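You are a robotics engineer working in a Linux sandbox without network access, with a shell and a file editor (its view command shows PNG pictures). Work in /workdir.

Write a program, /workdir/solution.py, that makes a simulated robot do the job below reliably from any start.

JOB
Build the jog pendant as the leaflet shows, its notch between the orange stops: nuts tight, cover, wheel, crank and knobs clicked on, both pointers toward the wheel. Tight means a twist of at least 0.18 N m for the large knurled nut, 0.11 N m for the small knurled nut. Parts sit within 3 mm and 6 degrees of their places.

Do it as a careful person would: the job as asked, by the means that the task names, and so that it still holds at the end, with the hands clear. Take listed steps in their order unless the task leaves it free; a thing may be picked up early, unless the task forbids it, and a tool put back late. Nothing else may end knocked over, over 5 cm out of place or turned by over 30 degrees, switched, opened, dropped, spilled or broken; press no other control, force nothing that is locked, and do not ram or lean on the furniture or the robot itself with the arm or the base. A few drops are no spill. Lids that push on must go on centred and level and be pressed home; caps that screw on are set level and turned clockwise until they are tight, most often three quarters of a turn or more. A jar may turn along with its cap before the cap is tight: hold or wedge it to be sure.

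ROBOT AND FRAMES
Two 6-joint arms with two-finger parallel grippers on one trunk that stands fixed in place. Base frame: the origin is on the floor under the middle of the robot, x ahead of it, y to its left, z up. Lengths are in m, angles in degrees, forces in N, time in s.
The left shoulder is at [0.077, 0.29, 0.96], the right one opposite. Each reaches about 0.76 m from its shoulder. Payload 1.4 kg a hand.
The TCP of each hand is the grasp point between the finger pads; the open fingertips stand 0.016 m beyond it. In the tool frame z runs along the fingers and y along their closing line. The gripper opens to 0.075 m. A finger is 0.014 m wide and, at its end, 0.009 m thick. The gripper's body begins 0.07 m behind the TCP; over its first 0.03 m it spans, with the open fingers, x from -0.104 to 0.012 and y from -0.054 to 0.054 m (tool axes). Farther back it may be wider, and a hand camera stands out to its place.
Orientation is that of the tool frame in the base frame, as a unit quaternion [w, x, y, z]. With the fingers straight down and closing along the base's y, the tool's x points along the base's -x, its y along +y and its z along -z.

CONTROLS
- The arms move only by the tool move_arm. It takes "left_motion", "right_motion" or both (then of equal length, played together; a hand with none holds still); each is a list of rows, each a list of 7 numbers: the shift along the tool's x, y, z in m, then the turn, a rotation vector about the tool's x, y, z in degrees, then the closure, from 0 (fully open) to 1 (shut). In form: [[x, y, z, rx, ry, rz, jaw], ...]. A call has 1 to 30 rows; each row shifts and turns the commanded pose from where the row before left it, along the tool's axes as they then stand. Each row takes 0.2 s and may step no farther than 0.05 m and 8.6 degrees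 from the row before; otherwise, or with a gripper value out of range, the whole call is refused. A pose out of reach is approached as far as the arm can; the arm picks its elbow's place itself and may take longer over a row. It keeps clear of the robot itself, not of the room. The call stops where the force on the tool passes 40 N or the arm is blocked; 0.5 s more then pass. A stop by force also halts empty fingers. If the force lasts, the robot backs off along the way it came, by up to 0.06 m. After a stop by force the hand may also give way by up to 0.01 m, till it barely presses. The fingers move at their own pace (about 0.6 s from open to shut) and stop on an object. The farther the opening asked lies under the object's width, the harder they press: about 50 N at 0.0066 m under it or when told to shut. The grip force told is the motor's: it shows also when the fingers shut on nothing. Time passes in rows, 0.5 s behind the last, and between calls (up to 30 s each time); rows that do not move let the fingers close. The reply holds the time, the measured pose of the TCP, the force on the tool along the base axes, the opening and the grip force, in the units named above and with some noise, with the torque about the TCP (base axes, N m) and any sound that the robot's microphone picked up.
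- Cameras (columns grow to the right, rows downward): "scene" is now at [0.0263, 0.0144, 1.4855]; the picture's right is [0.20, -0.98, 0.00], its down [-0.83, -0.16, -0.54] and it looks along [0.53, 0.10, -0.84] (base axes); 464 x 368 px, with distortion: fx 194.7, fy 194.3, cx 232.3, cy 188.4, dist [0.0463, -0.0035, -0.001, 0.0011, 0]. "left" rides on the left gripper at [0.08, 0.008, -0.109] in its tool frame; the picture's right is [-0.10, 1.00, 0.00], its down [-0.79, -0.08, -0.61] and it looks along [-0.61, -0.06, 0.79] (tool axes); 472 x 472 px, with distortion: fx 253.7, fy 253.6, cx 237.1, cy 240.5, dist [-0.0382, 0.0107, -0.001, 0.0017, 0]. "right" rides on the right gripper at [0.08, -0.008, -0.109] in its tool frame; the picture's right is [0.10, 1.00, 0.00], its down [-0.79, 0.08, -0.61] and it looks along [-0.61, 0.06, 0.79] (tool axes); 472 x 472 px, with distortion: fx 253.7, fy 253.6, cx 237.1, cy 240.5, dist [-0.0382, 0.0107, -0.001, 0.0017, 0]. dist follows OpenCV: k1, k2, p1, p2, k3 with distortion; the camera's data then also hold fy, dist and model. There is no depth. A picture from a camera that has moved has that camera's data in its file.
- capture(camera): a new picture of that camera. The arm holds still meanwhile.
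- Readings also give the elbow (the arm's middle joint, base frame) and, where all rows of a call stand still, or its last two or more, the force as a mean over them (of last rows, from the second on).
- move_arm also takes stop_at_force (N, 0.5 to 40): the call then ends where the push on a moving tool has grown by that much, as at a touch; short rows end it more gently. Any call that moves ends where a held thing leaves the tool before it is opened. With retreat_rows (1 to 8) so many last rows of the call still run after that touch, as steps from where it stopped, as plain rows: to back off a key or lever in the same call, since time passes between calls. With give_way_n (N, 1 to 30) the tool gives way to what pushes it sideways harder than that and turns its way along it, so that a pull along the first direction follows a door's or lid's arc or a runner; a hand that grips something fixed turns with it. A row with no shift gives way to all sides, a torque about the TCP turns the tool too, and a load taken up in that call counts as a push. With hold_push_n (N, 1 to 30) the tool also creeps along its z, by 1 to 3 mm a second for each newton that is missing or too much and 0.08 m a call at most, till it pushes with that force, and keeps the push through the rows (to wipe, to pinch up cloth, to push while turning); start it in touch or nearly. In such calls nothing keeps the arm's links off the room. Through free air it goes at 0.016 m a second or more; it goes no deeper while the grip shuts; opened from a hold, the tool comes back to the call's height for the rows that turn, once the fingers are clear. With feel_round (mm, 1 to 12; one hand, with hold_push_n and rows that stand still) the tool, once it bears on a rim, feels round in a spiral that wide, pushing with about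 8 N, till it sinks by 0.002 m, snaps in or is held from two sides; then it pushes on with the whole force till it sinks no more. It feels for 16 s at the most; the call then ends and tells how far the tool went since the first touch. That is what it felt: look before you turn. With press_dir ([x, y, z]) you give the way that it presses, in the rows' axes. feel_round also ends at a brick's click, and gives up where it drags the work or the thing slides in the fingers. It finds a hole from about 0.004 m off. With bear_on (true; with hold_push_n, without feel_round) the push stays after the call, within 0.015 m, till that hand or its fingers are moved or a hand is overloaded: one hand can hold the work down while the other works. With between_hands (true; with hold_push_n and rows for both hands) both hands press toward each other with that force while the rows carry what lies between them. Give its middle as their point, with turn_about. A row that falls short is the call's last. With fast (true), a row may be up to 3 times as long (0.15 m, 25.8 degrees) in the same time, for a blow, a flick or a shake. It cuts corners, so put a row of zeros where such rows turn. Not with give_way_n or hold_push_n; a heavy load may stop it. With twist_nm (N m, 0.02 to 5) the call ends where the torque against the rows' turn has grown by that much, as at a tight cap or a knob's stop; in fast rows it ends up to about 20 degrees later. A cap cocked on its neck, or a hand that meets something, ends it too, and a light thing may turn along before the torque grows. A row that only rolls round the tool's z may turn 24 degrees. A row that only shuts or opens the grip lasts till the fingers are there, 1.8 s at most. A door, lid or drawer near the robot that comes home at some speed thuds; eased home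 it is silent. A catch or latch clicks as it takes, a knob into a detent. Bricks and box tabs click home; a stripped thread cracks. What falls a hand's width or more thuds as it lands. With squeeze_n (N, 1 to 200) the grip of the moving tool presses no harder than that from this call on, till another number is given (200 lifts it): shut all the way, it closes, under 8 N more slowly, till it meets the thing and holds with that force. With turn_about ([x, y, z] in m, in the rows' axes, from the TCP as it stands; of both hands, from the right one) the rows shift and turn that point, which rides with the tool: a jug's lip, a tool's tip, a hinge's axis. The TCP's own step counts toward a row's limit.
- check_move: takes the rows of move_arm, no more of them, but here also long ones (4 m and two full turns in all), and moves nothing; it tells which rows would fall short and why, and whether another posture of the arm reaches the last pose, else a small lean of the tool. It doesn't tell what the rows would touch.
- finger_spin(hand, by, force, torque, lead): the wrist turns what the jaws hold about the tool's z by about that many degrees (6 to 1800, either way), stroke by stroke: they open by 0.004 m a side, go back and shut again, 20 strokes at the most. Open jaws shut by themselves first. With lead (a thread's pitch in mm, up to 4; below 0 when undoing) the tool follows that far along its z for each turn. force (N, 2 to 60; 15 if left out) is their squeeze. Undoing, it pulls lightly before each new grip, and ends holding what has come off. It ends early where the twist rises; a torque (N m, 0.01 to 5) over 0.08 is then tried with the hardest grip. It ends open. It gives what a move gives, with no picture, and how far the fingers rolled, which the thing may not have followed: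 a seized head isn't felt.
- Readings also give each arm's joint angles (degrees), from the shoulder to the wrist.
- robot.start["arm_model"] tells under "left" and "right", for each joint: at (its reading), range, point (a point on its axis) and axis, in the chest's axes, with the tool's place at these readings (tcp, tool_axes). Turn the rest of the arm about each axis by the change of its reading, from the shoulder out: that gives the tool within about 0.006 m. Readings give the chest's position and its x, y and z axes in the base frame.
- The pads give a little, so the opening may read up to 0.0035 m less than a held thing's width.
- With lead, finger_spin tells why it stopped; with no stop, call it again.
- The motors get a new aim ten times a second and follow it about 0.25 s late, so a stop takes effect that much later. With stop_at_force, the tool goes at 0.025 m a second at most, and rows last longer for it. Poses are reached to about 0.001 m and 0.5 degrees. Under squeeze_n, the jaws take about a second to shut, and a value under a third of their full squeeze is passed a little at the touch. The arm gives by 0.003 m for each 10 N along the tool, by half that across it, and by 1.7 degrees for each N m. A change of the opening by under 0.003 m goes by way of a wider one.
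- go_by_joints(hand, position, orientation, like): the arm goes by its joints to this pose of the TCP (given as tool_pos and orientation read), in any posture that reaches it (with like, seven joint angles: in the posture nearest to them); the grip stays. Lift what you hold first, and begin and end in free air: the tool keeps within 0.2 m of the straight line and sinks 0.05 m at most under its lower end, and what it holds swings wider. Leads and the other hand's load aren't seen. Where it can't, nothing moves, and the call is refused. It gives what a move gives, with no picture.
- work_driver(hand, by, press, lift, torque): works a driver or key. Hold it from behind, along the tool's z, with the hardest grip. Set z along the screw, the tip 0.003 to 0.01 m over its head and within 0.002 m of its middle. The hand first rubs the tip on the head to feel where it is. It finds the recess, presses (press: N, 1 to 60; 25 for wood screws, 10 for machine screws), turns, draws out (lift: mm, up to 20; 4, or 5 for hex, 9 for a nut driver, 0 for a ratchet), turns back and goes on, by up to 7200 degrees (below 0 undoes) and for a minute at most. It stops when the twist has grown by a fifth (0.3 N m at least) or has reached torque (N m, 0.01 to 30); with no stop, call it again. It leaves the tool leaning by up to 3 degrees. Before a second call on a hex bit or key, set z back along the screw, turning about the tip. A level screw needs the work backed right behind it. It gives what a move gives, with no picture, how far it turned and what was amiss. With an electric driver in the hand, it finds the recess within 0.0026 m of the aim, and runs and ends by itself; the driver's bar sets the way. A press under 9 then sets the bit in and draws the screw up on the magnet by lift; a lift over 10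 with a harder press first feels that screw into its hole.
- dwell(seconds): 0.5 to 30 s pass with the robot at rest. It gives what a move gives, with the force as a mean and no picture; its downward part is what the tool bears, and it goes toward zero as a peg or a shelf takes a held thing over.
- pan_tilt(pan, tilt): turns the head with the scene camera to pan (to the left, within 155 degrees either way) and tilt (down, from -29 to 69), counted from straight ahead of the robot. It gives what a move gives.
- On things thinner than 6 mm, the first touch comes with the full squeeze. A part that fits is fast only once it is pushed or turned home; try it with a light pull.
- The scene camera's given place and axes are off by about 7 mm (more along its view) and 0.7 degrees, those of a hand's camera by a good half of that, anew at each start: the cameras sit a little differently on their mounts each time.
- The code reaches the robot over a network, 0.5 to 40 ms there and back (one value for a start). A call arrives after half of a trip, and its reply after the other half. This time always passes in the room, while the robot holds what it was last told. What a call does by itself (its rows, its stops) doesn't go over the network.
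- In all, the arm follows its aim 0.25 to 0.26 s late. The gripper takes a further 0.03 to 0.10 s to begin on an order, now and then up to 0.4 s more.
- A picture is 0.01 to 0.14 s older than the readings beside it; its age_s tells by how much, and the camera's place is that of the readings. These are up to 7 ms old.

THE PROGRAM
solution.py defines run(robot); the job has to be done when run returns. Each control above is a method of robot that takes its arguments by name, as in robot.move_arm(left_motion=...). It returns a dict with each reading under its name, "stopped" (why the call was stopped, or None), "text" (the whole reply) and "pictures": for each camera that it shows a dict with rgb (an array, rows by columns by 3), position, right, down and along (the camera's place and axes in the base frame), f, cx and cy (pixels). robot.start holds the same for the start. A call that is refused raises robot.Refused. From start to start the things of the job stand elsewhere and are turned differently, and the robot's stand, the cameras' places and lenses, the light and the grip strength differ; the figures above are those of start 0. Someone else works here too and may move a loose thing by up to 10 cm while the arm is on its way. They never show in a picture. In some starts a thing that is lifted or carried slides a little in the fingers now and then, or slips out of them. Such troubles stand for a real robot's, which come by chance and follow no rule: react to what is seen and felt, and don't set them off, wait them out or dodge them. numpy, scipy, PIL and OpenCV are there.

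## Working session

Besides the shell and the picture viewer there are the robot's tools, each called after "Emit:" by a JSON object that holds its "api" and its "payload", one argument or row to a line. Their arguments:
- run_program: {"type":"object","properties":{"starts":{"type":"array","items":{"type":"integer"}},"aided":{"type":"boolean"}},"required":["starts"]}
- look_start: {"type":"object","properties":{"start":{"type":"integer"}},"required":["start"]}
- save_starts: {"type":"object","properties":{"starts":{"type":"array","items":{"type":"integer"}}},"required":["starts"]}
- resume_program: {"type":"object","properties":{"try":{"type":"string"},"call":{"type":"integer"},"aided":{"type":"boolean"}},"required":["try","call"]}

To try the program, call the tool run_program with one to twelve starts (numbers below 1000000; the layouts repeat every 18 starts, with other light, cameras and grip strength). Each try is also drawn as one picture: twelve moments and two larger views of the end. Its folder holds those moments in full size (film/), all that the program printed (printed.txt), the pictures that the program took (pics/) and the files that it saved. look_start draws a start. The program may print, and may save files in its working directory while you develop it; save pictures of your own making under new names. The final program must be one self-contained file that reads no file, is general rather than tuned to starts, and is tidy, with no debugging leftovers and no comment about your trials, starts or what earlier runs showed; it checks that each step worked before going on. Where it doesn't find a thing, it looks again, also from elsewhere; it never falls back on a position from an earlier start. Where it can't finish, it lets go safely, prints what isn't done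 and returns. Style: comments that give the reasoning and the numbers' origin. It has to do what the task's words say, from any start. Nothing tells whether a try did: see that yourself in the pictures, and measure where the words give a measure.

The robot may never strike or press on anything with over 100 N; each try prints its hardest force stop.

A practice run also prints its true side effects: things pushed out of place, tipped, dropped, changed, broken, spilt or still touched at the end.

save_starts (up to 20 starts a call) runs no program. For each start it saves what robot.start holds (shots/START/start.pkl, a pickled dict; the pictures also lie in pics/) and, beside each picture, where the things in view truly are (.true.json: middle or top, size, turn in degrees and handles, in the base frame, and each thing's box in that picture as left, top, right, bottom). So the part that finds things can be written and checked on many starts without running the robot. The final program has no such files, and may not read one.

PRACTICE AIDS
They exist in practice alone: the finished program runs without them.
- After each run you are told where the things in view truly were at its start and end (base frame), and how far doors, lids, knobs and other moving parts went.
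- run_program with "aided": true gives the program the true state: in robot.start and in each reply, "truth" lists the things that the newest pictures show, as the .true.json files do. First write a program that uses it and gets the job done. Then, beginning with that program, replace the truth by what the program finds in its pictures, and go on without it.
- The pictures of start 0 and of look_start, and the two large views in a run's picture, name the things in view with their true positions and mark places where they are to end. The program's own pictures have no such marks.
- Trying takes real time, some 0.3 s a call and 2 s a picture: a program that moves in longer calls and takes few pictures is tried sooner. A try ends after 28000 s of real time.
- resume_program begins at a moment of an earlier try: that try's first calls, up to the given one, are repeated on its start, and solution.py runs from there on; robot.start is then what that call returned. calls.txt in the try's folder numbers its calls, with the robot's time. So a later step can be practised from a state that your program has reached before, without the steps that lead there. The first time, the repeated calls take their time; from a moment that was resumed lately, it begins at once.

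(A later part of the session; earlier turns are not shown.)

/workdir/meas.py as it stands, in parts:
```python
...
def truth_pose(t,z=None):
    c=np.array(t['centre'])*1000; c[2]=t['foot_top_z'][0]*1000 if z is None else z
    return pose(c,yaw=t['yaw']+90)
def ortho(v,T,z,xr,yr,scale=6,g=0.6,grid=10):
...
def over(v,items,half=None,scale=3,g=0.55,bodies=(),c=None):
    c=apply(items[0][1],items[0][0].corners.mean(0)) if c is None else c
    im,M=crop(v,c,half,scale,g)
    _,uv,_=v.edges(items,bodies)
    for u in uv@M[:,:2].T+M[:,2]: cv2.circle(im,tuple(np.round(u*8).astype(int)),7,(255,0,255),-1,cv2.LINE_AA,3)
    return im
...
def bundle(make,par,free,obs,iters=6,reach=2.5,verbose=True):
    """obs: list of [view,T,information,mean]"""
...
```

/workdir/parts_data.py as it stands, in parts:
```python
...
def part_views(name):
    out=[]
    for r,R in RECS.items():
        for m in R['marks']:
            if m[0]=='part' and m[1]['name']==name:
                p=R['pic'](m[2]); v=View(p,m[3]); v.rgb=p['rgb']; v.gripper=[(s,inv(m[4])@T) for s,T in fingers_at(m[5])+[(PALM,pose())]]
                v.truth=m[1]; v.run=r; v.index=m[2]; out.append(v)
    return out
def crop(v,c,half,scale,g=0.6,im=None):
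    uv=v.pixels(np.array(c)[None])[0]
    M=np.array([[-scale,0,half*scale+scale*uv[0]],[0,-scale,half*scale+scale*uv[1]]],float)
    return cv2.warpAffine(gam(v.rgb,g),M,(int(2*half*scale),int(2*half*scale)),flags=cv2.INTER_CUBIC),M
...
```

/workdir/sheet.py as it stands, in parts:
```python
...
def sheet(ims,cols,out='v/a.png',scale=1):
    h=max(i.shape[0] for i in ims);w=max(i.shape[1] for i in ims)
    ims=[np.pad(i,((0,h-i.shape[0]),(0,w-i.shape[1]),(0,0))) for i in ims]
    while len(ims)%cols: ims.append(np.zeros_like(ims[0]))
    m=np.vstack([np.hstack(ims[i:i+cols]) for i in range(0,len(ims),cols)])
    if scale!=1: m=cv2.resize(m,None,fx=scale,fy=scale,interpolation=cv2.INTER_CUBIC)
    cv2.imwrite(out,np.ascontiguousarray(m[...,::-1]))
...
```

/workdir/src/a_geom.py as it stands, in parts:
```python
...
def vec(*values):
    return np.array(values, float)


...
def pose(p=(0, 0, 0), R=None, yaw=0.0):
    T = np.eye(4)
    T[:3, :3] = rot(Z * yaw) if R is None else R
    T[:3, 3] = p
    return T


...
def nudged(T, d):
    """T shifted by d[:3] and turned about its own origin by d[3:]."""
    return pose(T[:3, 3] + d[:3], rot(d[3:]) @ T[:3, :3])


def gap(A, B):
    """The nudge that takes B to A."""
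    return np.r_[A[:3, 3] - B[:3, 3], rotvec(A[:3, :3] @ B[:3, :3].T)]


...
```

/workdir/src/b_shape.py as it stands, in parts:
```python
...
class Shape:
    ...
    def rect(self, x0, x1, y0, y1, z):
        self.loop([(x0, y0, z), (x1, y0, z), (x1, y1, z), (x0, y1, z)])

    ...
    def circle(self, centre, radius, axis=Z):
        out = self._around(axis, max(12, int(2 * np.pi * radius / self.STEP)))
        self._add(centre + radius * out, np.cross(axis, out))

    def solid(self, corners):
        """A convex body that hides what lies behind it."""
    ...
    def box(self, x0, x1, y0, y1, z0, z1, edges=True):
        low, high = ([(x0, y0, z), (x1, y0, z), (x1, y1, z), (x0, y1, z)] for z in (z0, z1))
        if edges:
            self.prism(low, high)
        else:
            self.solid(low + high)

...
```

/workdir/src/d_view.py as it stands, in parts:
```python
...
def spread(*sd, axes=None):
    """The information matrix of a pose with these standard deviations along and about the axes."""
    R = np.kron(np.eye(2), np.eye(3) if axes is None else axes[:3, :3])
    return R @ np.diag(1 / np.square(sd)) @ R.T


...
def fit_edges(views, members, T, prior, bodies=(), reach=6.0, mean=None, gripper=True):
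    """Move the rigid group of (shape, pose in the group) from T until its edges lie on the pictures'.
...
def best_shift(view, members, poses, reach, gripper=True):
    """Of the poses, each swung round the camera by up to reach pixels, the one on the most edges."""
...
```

View /workdir/v/a.png

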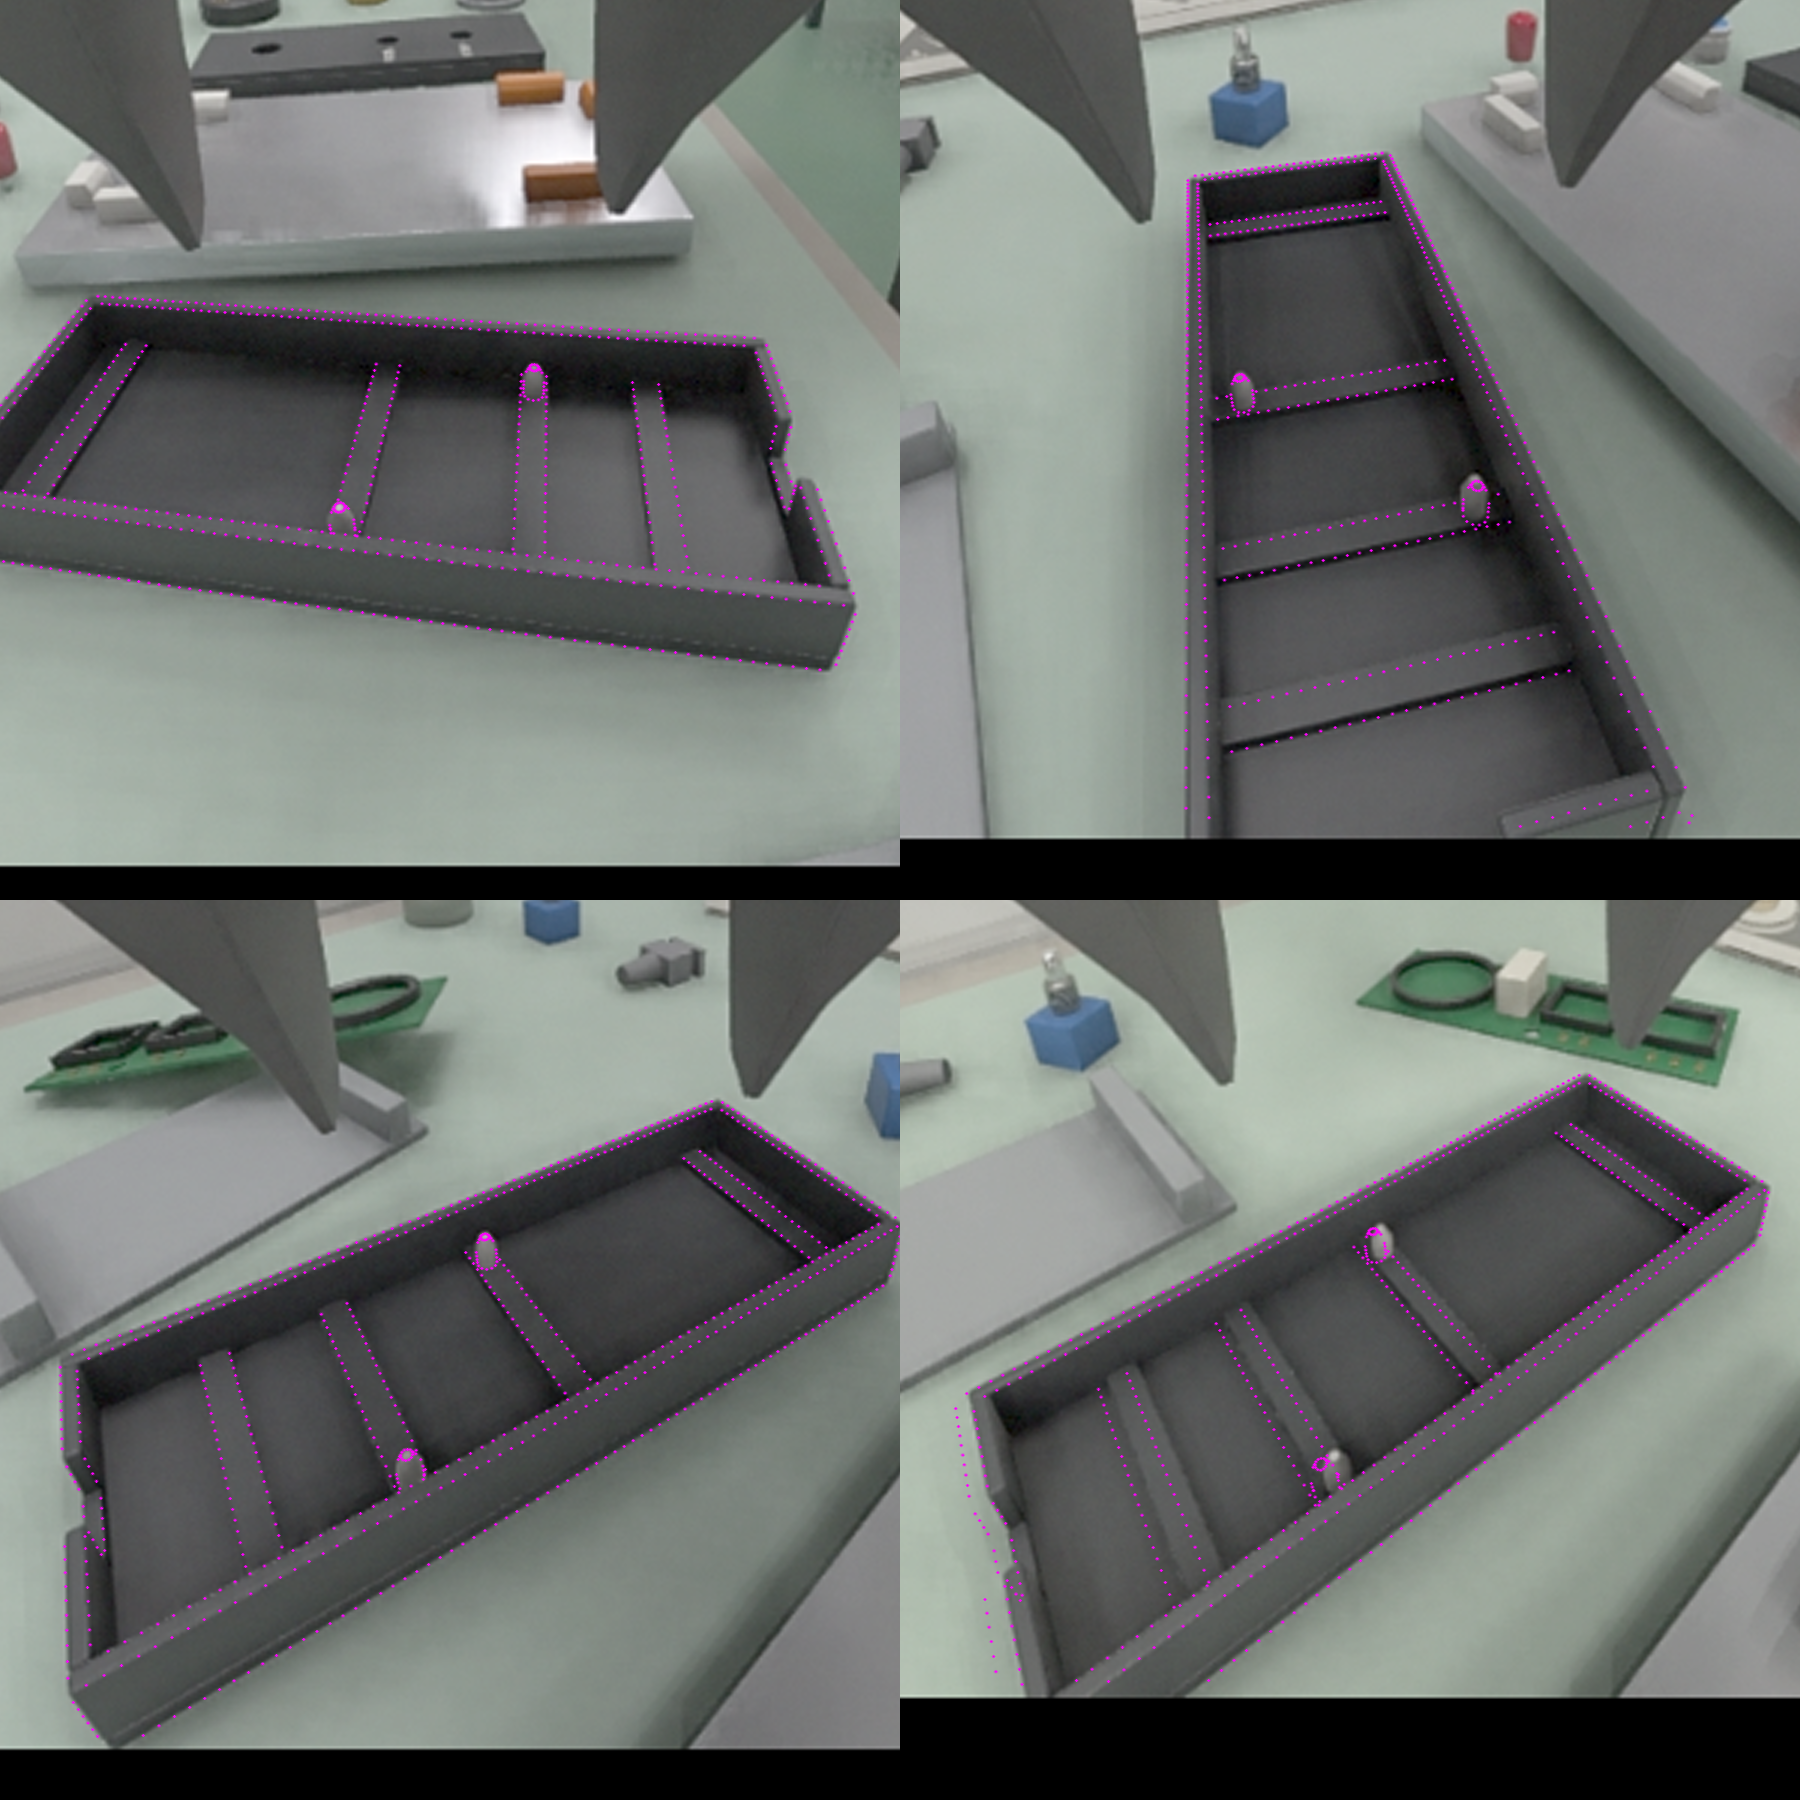

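View /workdir/v/b.png

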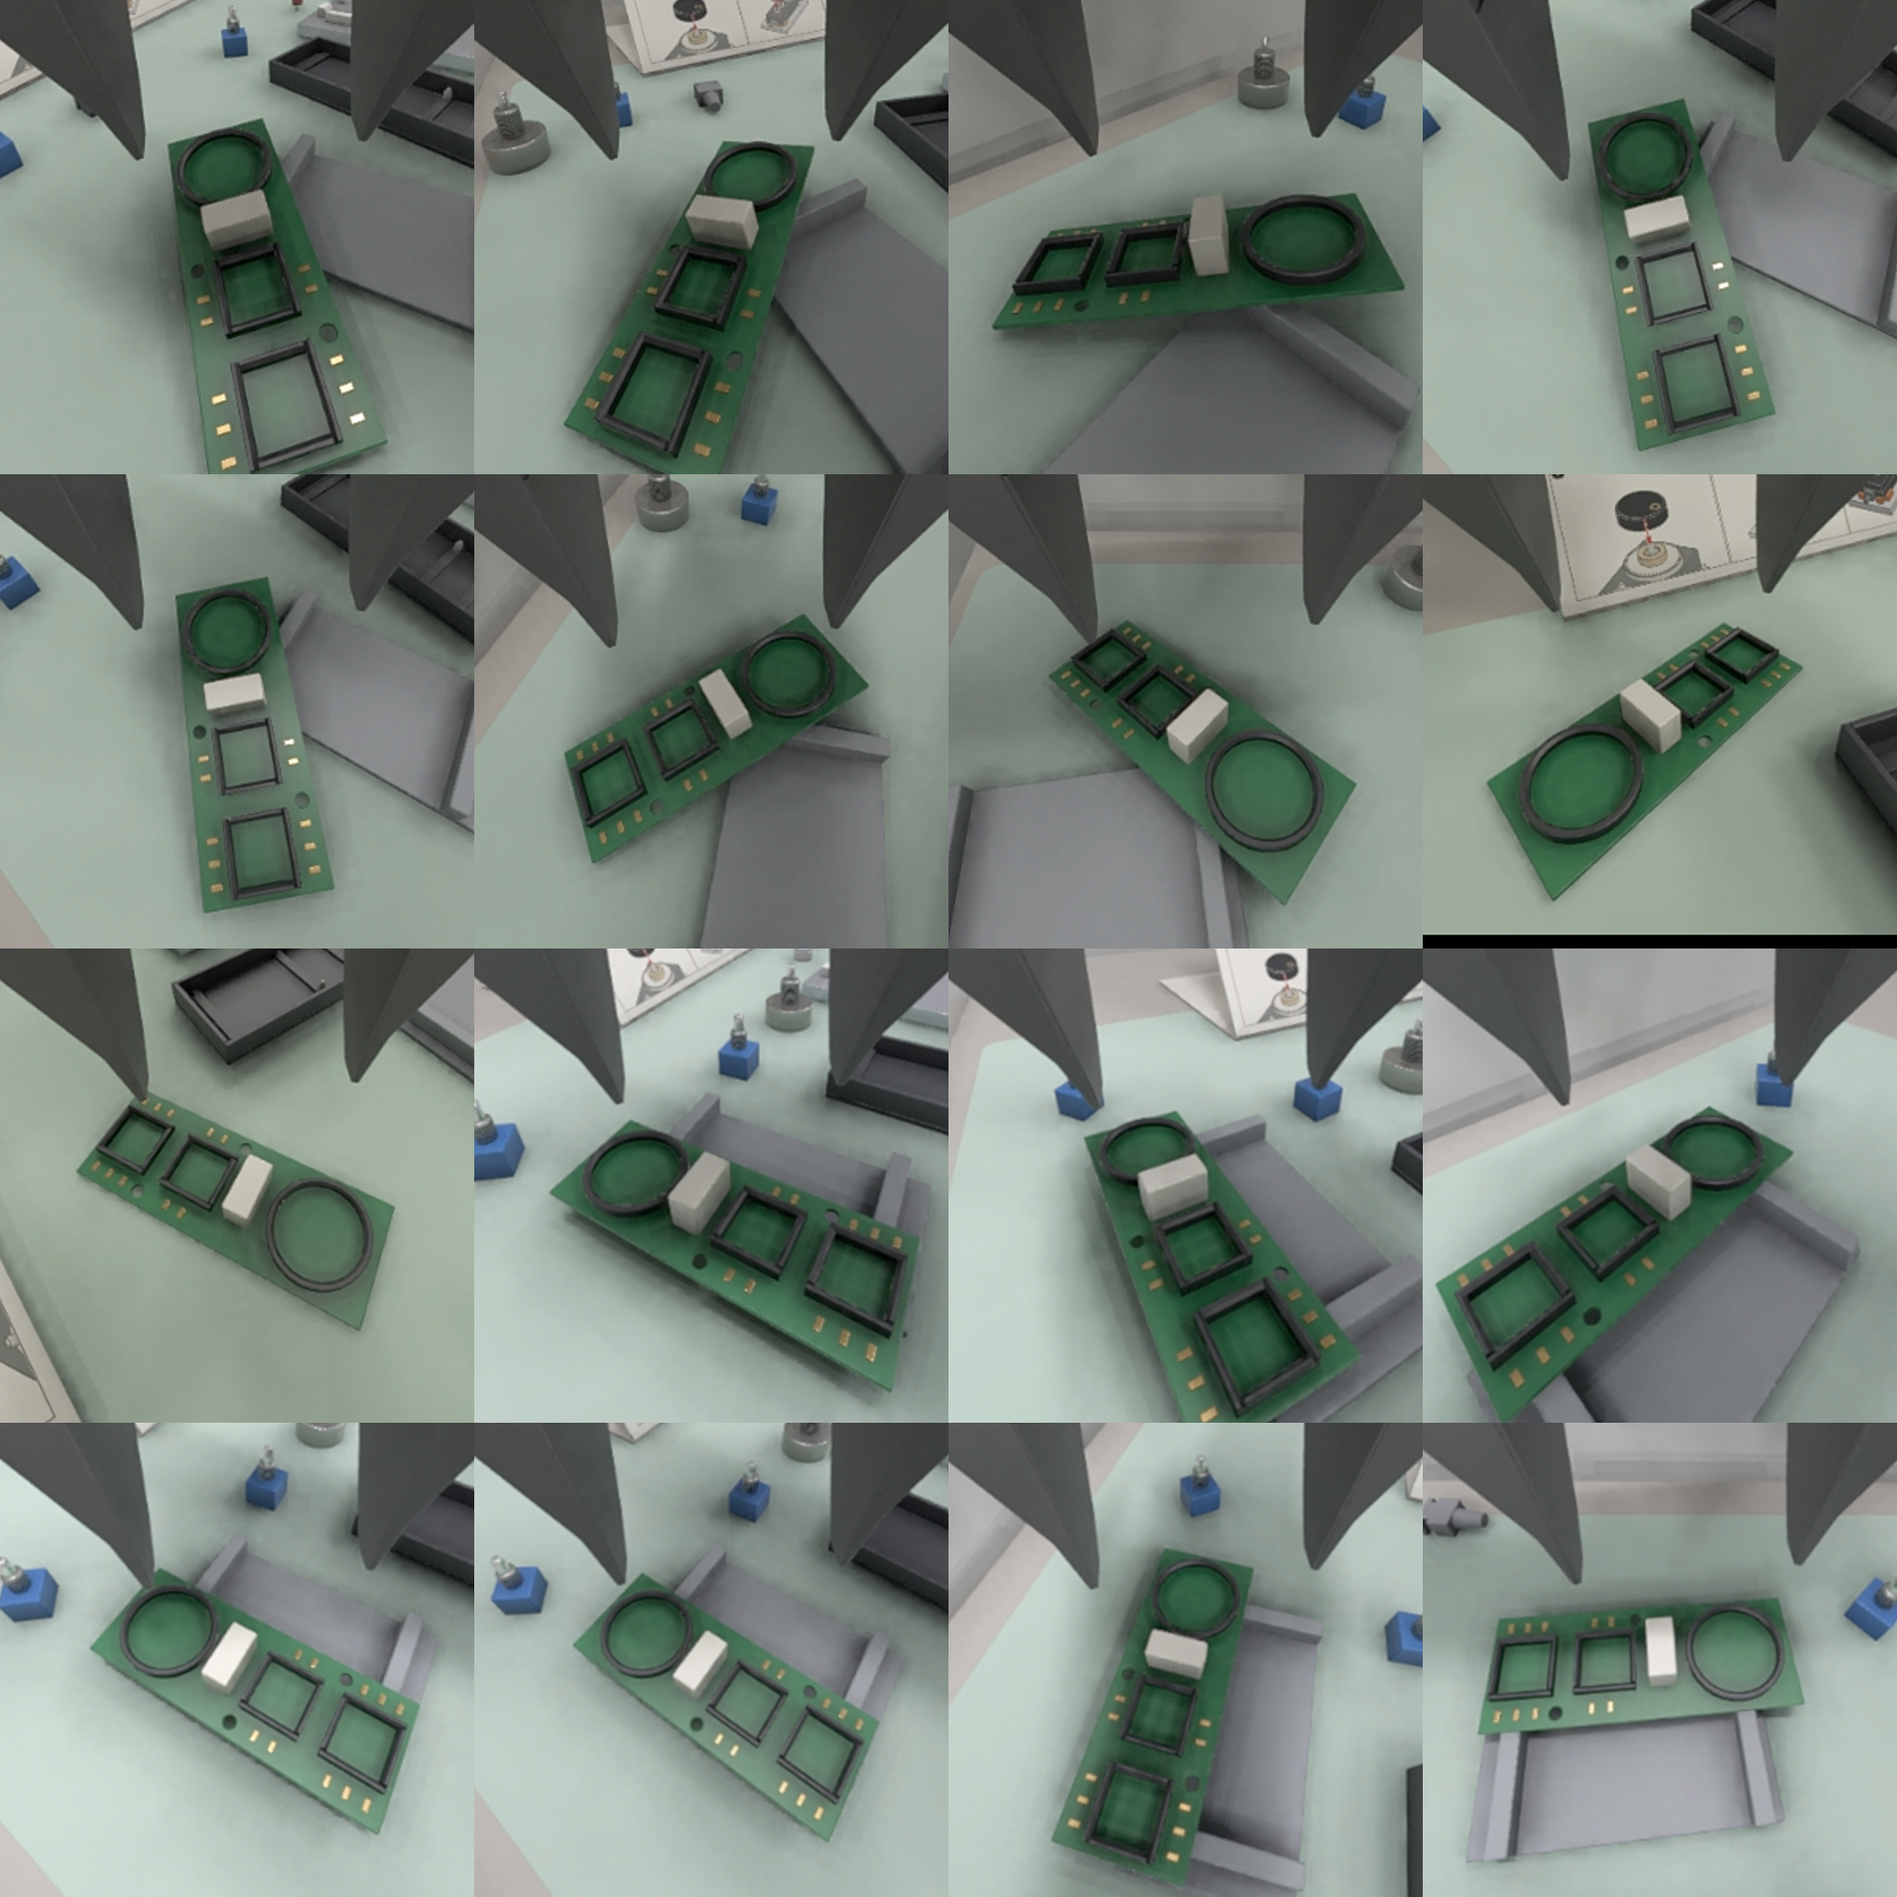

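```bash
cd /workdir; cat >> meas.py <<'EOF'
def multi(v,sh,T0,sd,spreadmm=3,n=14,bodies=(),seed=0):
    rng=np.random.default_rng(seed); best=None
    for k in range(n):
        d=np.r_[rng.normal(size=3)*spreadmm,rng.normal(size=3)*np.array(sd[3:])*0.7]*(k>0)
        T=best_shift(v,[(sh,pose())],[nudged(T0,d)],10)
        f=fit_edges([v],[(sh,pose())],T,spread(*sd),mean=T0,reach=4,bodies=bodies)
        if best is None or f.support>best.support: best=f
    return best
def multi_obs(vs,sh,poses,sd=(2,2,1,.5,.5,1),**k):
    return [[v,multi(v,sh,T0,sd,**k).T,spread(*sd),T0] for v,T0 in zip(vs,poses)]
EOF
cat > m_board.py <<'EOF'
from meas import *
def make(p):
    s=Shape(); L,W,H=p['L'],p['W'],p['H']
    s.box(-L,L,-W,W,0,H)
    s.box(p['bx']-p['bl'],p['bx']+p['bl'],-p['bw'],p['bw'],H,p['bz'])
    if p.get('more'):
        for x in(p['s0'],p['s1']):
            for r,z in((p['so'],p['sz']),(p['si'],p['sz']),(p['so'],H),(p['si2'],H)): s.rect(x-r,x+r,-r,r,z)
            for e in(-1,1):
                s.box(x-p['so'],x+p['so'],*sorted((e*p['si'],e*p['so'])),H,p['sz'],edges=False)
                s.box(*sorted((x+e*p['si'],x+e*p['so'])),-p['so'],p['so'],H,p['sz'],edges=False)
        for r,z in((p['eo'],p['ez']),(p['ei'],p['ez']),(p['eo'],H),(p['ei2'],H)): s.circle(vec(p['e'],0,z),r)
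        for a in range(0,360,30):
            s.solid([(p['e']+r*np.cos(np.radians(b)),r*np.sin(np.radians(b)),z) for b in(a,a+30) for r in(p['ei']+.6,p['eo']) for z in(H,p['ez'])])
        for x,y in((p['h0'],p['hy']),(p['h1'],-p['hy'])): s.circle(vec(x,y,H),p['hr'])
    return s
par=dict(L=66,W=24.5,H=1.6,bx=7,bl=5,bw=12,bz=17.5)
vs=[v for v in part_views('circuit board') if v.truth['tilt']==0]
obs=multi_obs(vs,make(par),[truth_pose(v.truth) for v in vs],sd=(3,3,1.5,.7,.7,1))
if __name__=='__main__':
    print([gap(o[1],o[3]).round(1).tolist() for o in obs])
    sheet([ortho(o[0],o[1],1.6,(-75,75),(-30,30),6) for o in obs[1:9]],2)
EOF
python3 m_board.py
```

```text
[[3.0, -2.6, -0.9, -0.4, -1.3, -0.3], [1.4, -2.0, 0.3, -1.0, -0.2, 0.2], [-5.1, 2.9, -2.2, 0.4, 1.0, -0.3], [-3.9, 3.4, -2.7, 0.4, 0.4, -0.1], [-6.2, 2.7, -1.4, 0.6, 1.1, -0.2], [-4.8, 0.5, -1.5, 0.9, 1.2, -0.7], [-5.4, 4.6, -0.9, -0.7, 1.7, -0.8], [-6.0, 4.5, -2.6, 0.7, 1.3, -0.4], [-7.4, 4.6, -4.1, 0.9, 1.5, -0.2]]
```

View /workdir/v/a.png

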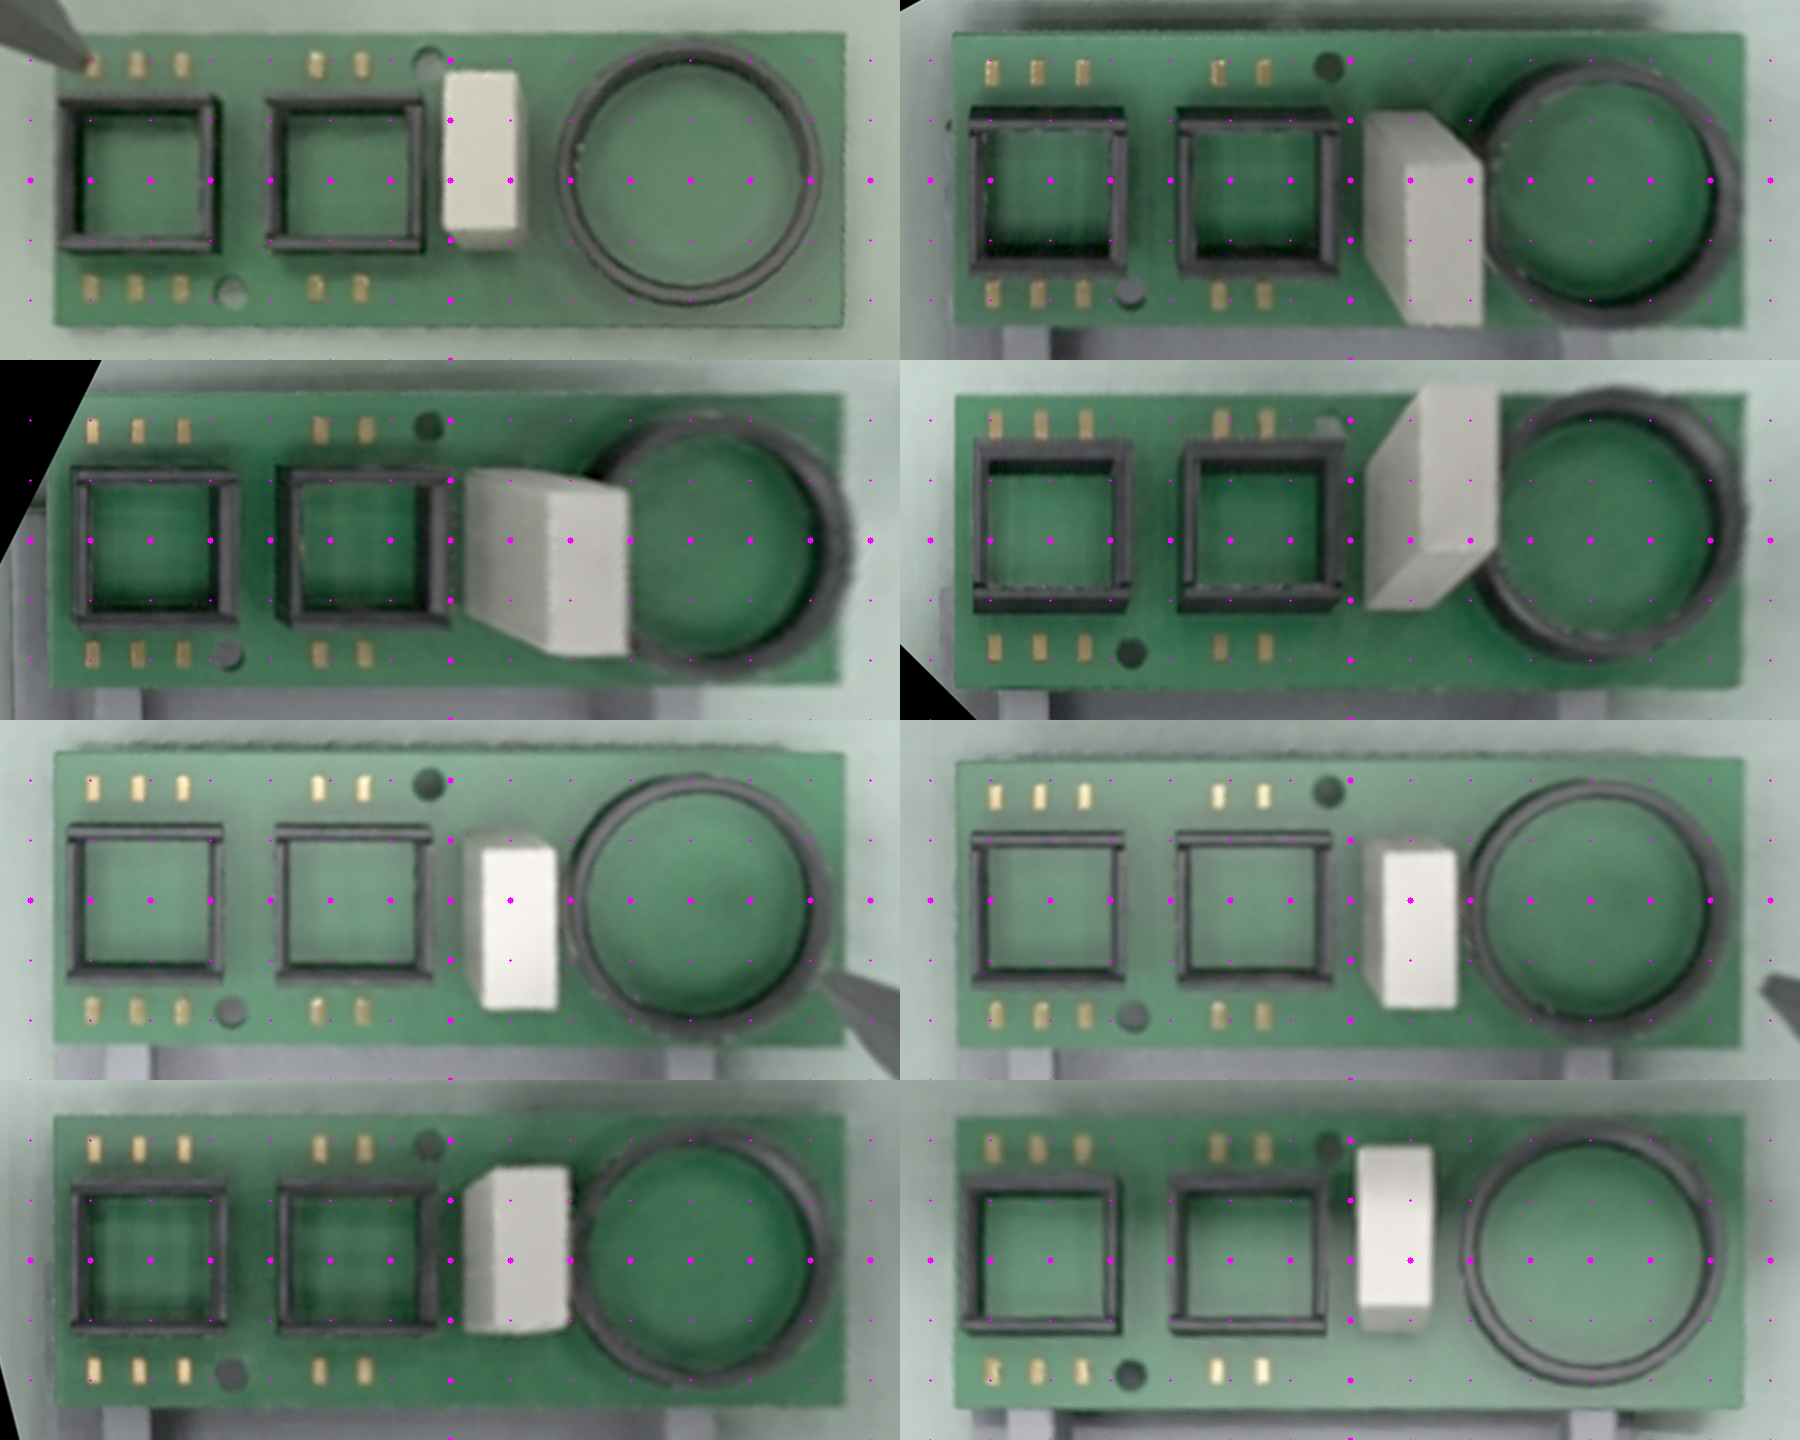

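```bash
cd /workdir; cat > m_board2.py <<'EOF'
from m_board import *
par.update(more=1,bx=7.5,s0=-50.5,s1=-16.5,so=12.7,si=11,si2=10.3,sz=6,e=40.5,eo=21,ei=19,ei2=18,ez=6,h0=-3.5,h1=-36.5,hy=19,hr=2.7)
for o in obs: o[3]=o[1]
for _ in range(4): par=bundle(make,par,'W H bx bl bw bz s0 s1 so si si2 sz e eo ei ei2 ez h0 h1 hy hr'.split(),obs,reach=2)
sh=make(par)
sheet([over(o[0],[(sh,o[1])],110,4) for o in (obs[2],obs[5])],2)
ims=[]
for n in ('rotary switch','round encoder','cable gland'):
    vs=part_views(n); vs=sorted(vs,key=lambda v:np.linalg.norm(v.cam[:3,3]-np.array(v.truth['centre'])*1000))
    vs=vs[:5] if n!='cable gland' else vs[:10]
    ims+=[crop(v,np.array(v.truth['centre'])*1000,65 if n!='cable gland' else 50,3 if n!='cable gland' else 3.9,0.7)[0] for v in vs]
sheet(ims,5,'v/b.png')
EOF
python3 m_board2.py
```

```text
rms,w [0.41 0.66] W=24.70(0.01) H=0.55(0.06) bx=7.85(0.04) bl=5.41(0.02) bw=11.91(0.03) bz=15.92(0.08) s0=-50.26(0.02) s1=-16.27(0.03) so=12.66(0.01) si=11.52(0.01) si2=10.47(0.02) sz=5.72(0.06) e=40.34(0.03) eo=21.13(0.02) ei=18.43(0.02) ei2=19.05(0.07) ez=4.61(0.06) h0=-3.19(0.06) h1=-36.28(0.05) hy=19.09(0.04) hr=2.60(0.03)
rms,w [0.41 0.66] W=24.68(0.01) H=0.58(0.06) bx=7.87(0.04) bl=5.41(0.02) bw=11.90(0.03) bz=15.94(0.08) s0=-50.26(0.02) s1=-16.21(0.03) so=12.71(0.01) si=11.65(0.01) si2=10.48(0.02) sz=5.73(0.06) e=40.04(0.03) eo=21.23(0.02) ei=18.13(0.02) ei2=19.44(0.50) ez=5.02(0.06) h0=-3.18(0.06) h1=-36.27(0.05) hy=19.09(0.04) hr=2.60(0.03)
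rms,w [0.41 0.66] W=24.69(0.01) H=0.57(0.06) bx=7.86(0.04) bl=5.41(0.02) bw=11.90(0.03) bz=15.95(0.08) s0=-50.25(0.02) s1=-16.20(0.03) so=12.71(0.01) si=11.68(0.01) si2=10.48(0.02) sz=5.67(0.06) e=40.01(0.03) eo=21.25(0.02) ei=18.12(0.02) ei2=19.44(0.50) ez=5.04(0.06) h0=-3.19(0.06) h1=-36.27(0.05) hy=19.09(0.04) hr=2.60(0.03)
rms,w [0.41 0.66] W=24.69(0.01) H=0.56(0.06) bx=7.86(0.04) bl=5.41(0.02) bw=11.89(0.03) bz=15.96(0.08) s0=-50.25(0.02) s1=-16.19(0.03) so=12.70(0.01) si=11.70(0.01) si2=10.48(0.02) sz=5.62(0.06) e=40.00(0.03) eo=21.25(0.02) ei=18.12(0.02) ei2=19.44(0.50) ez=5.06(0.06) h0=-3.19(0.06) h1=-36.27(0.05) hy=19.09(0.04) hr=2.60(0.03)
```

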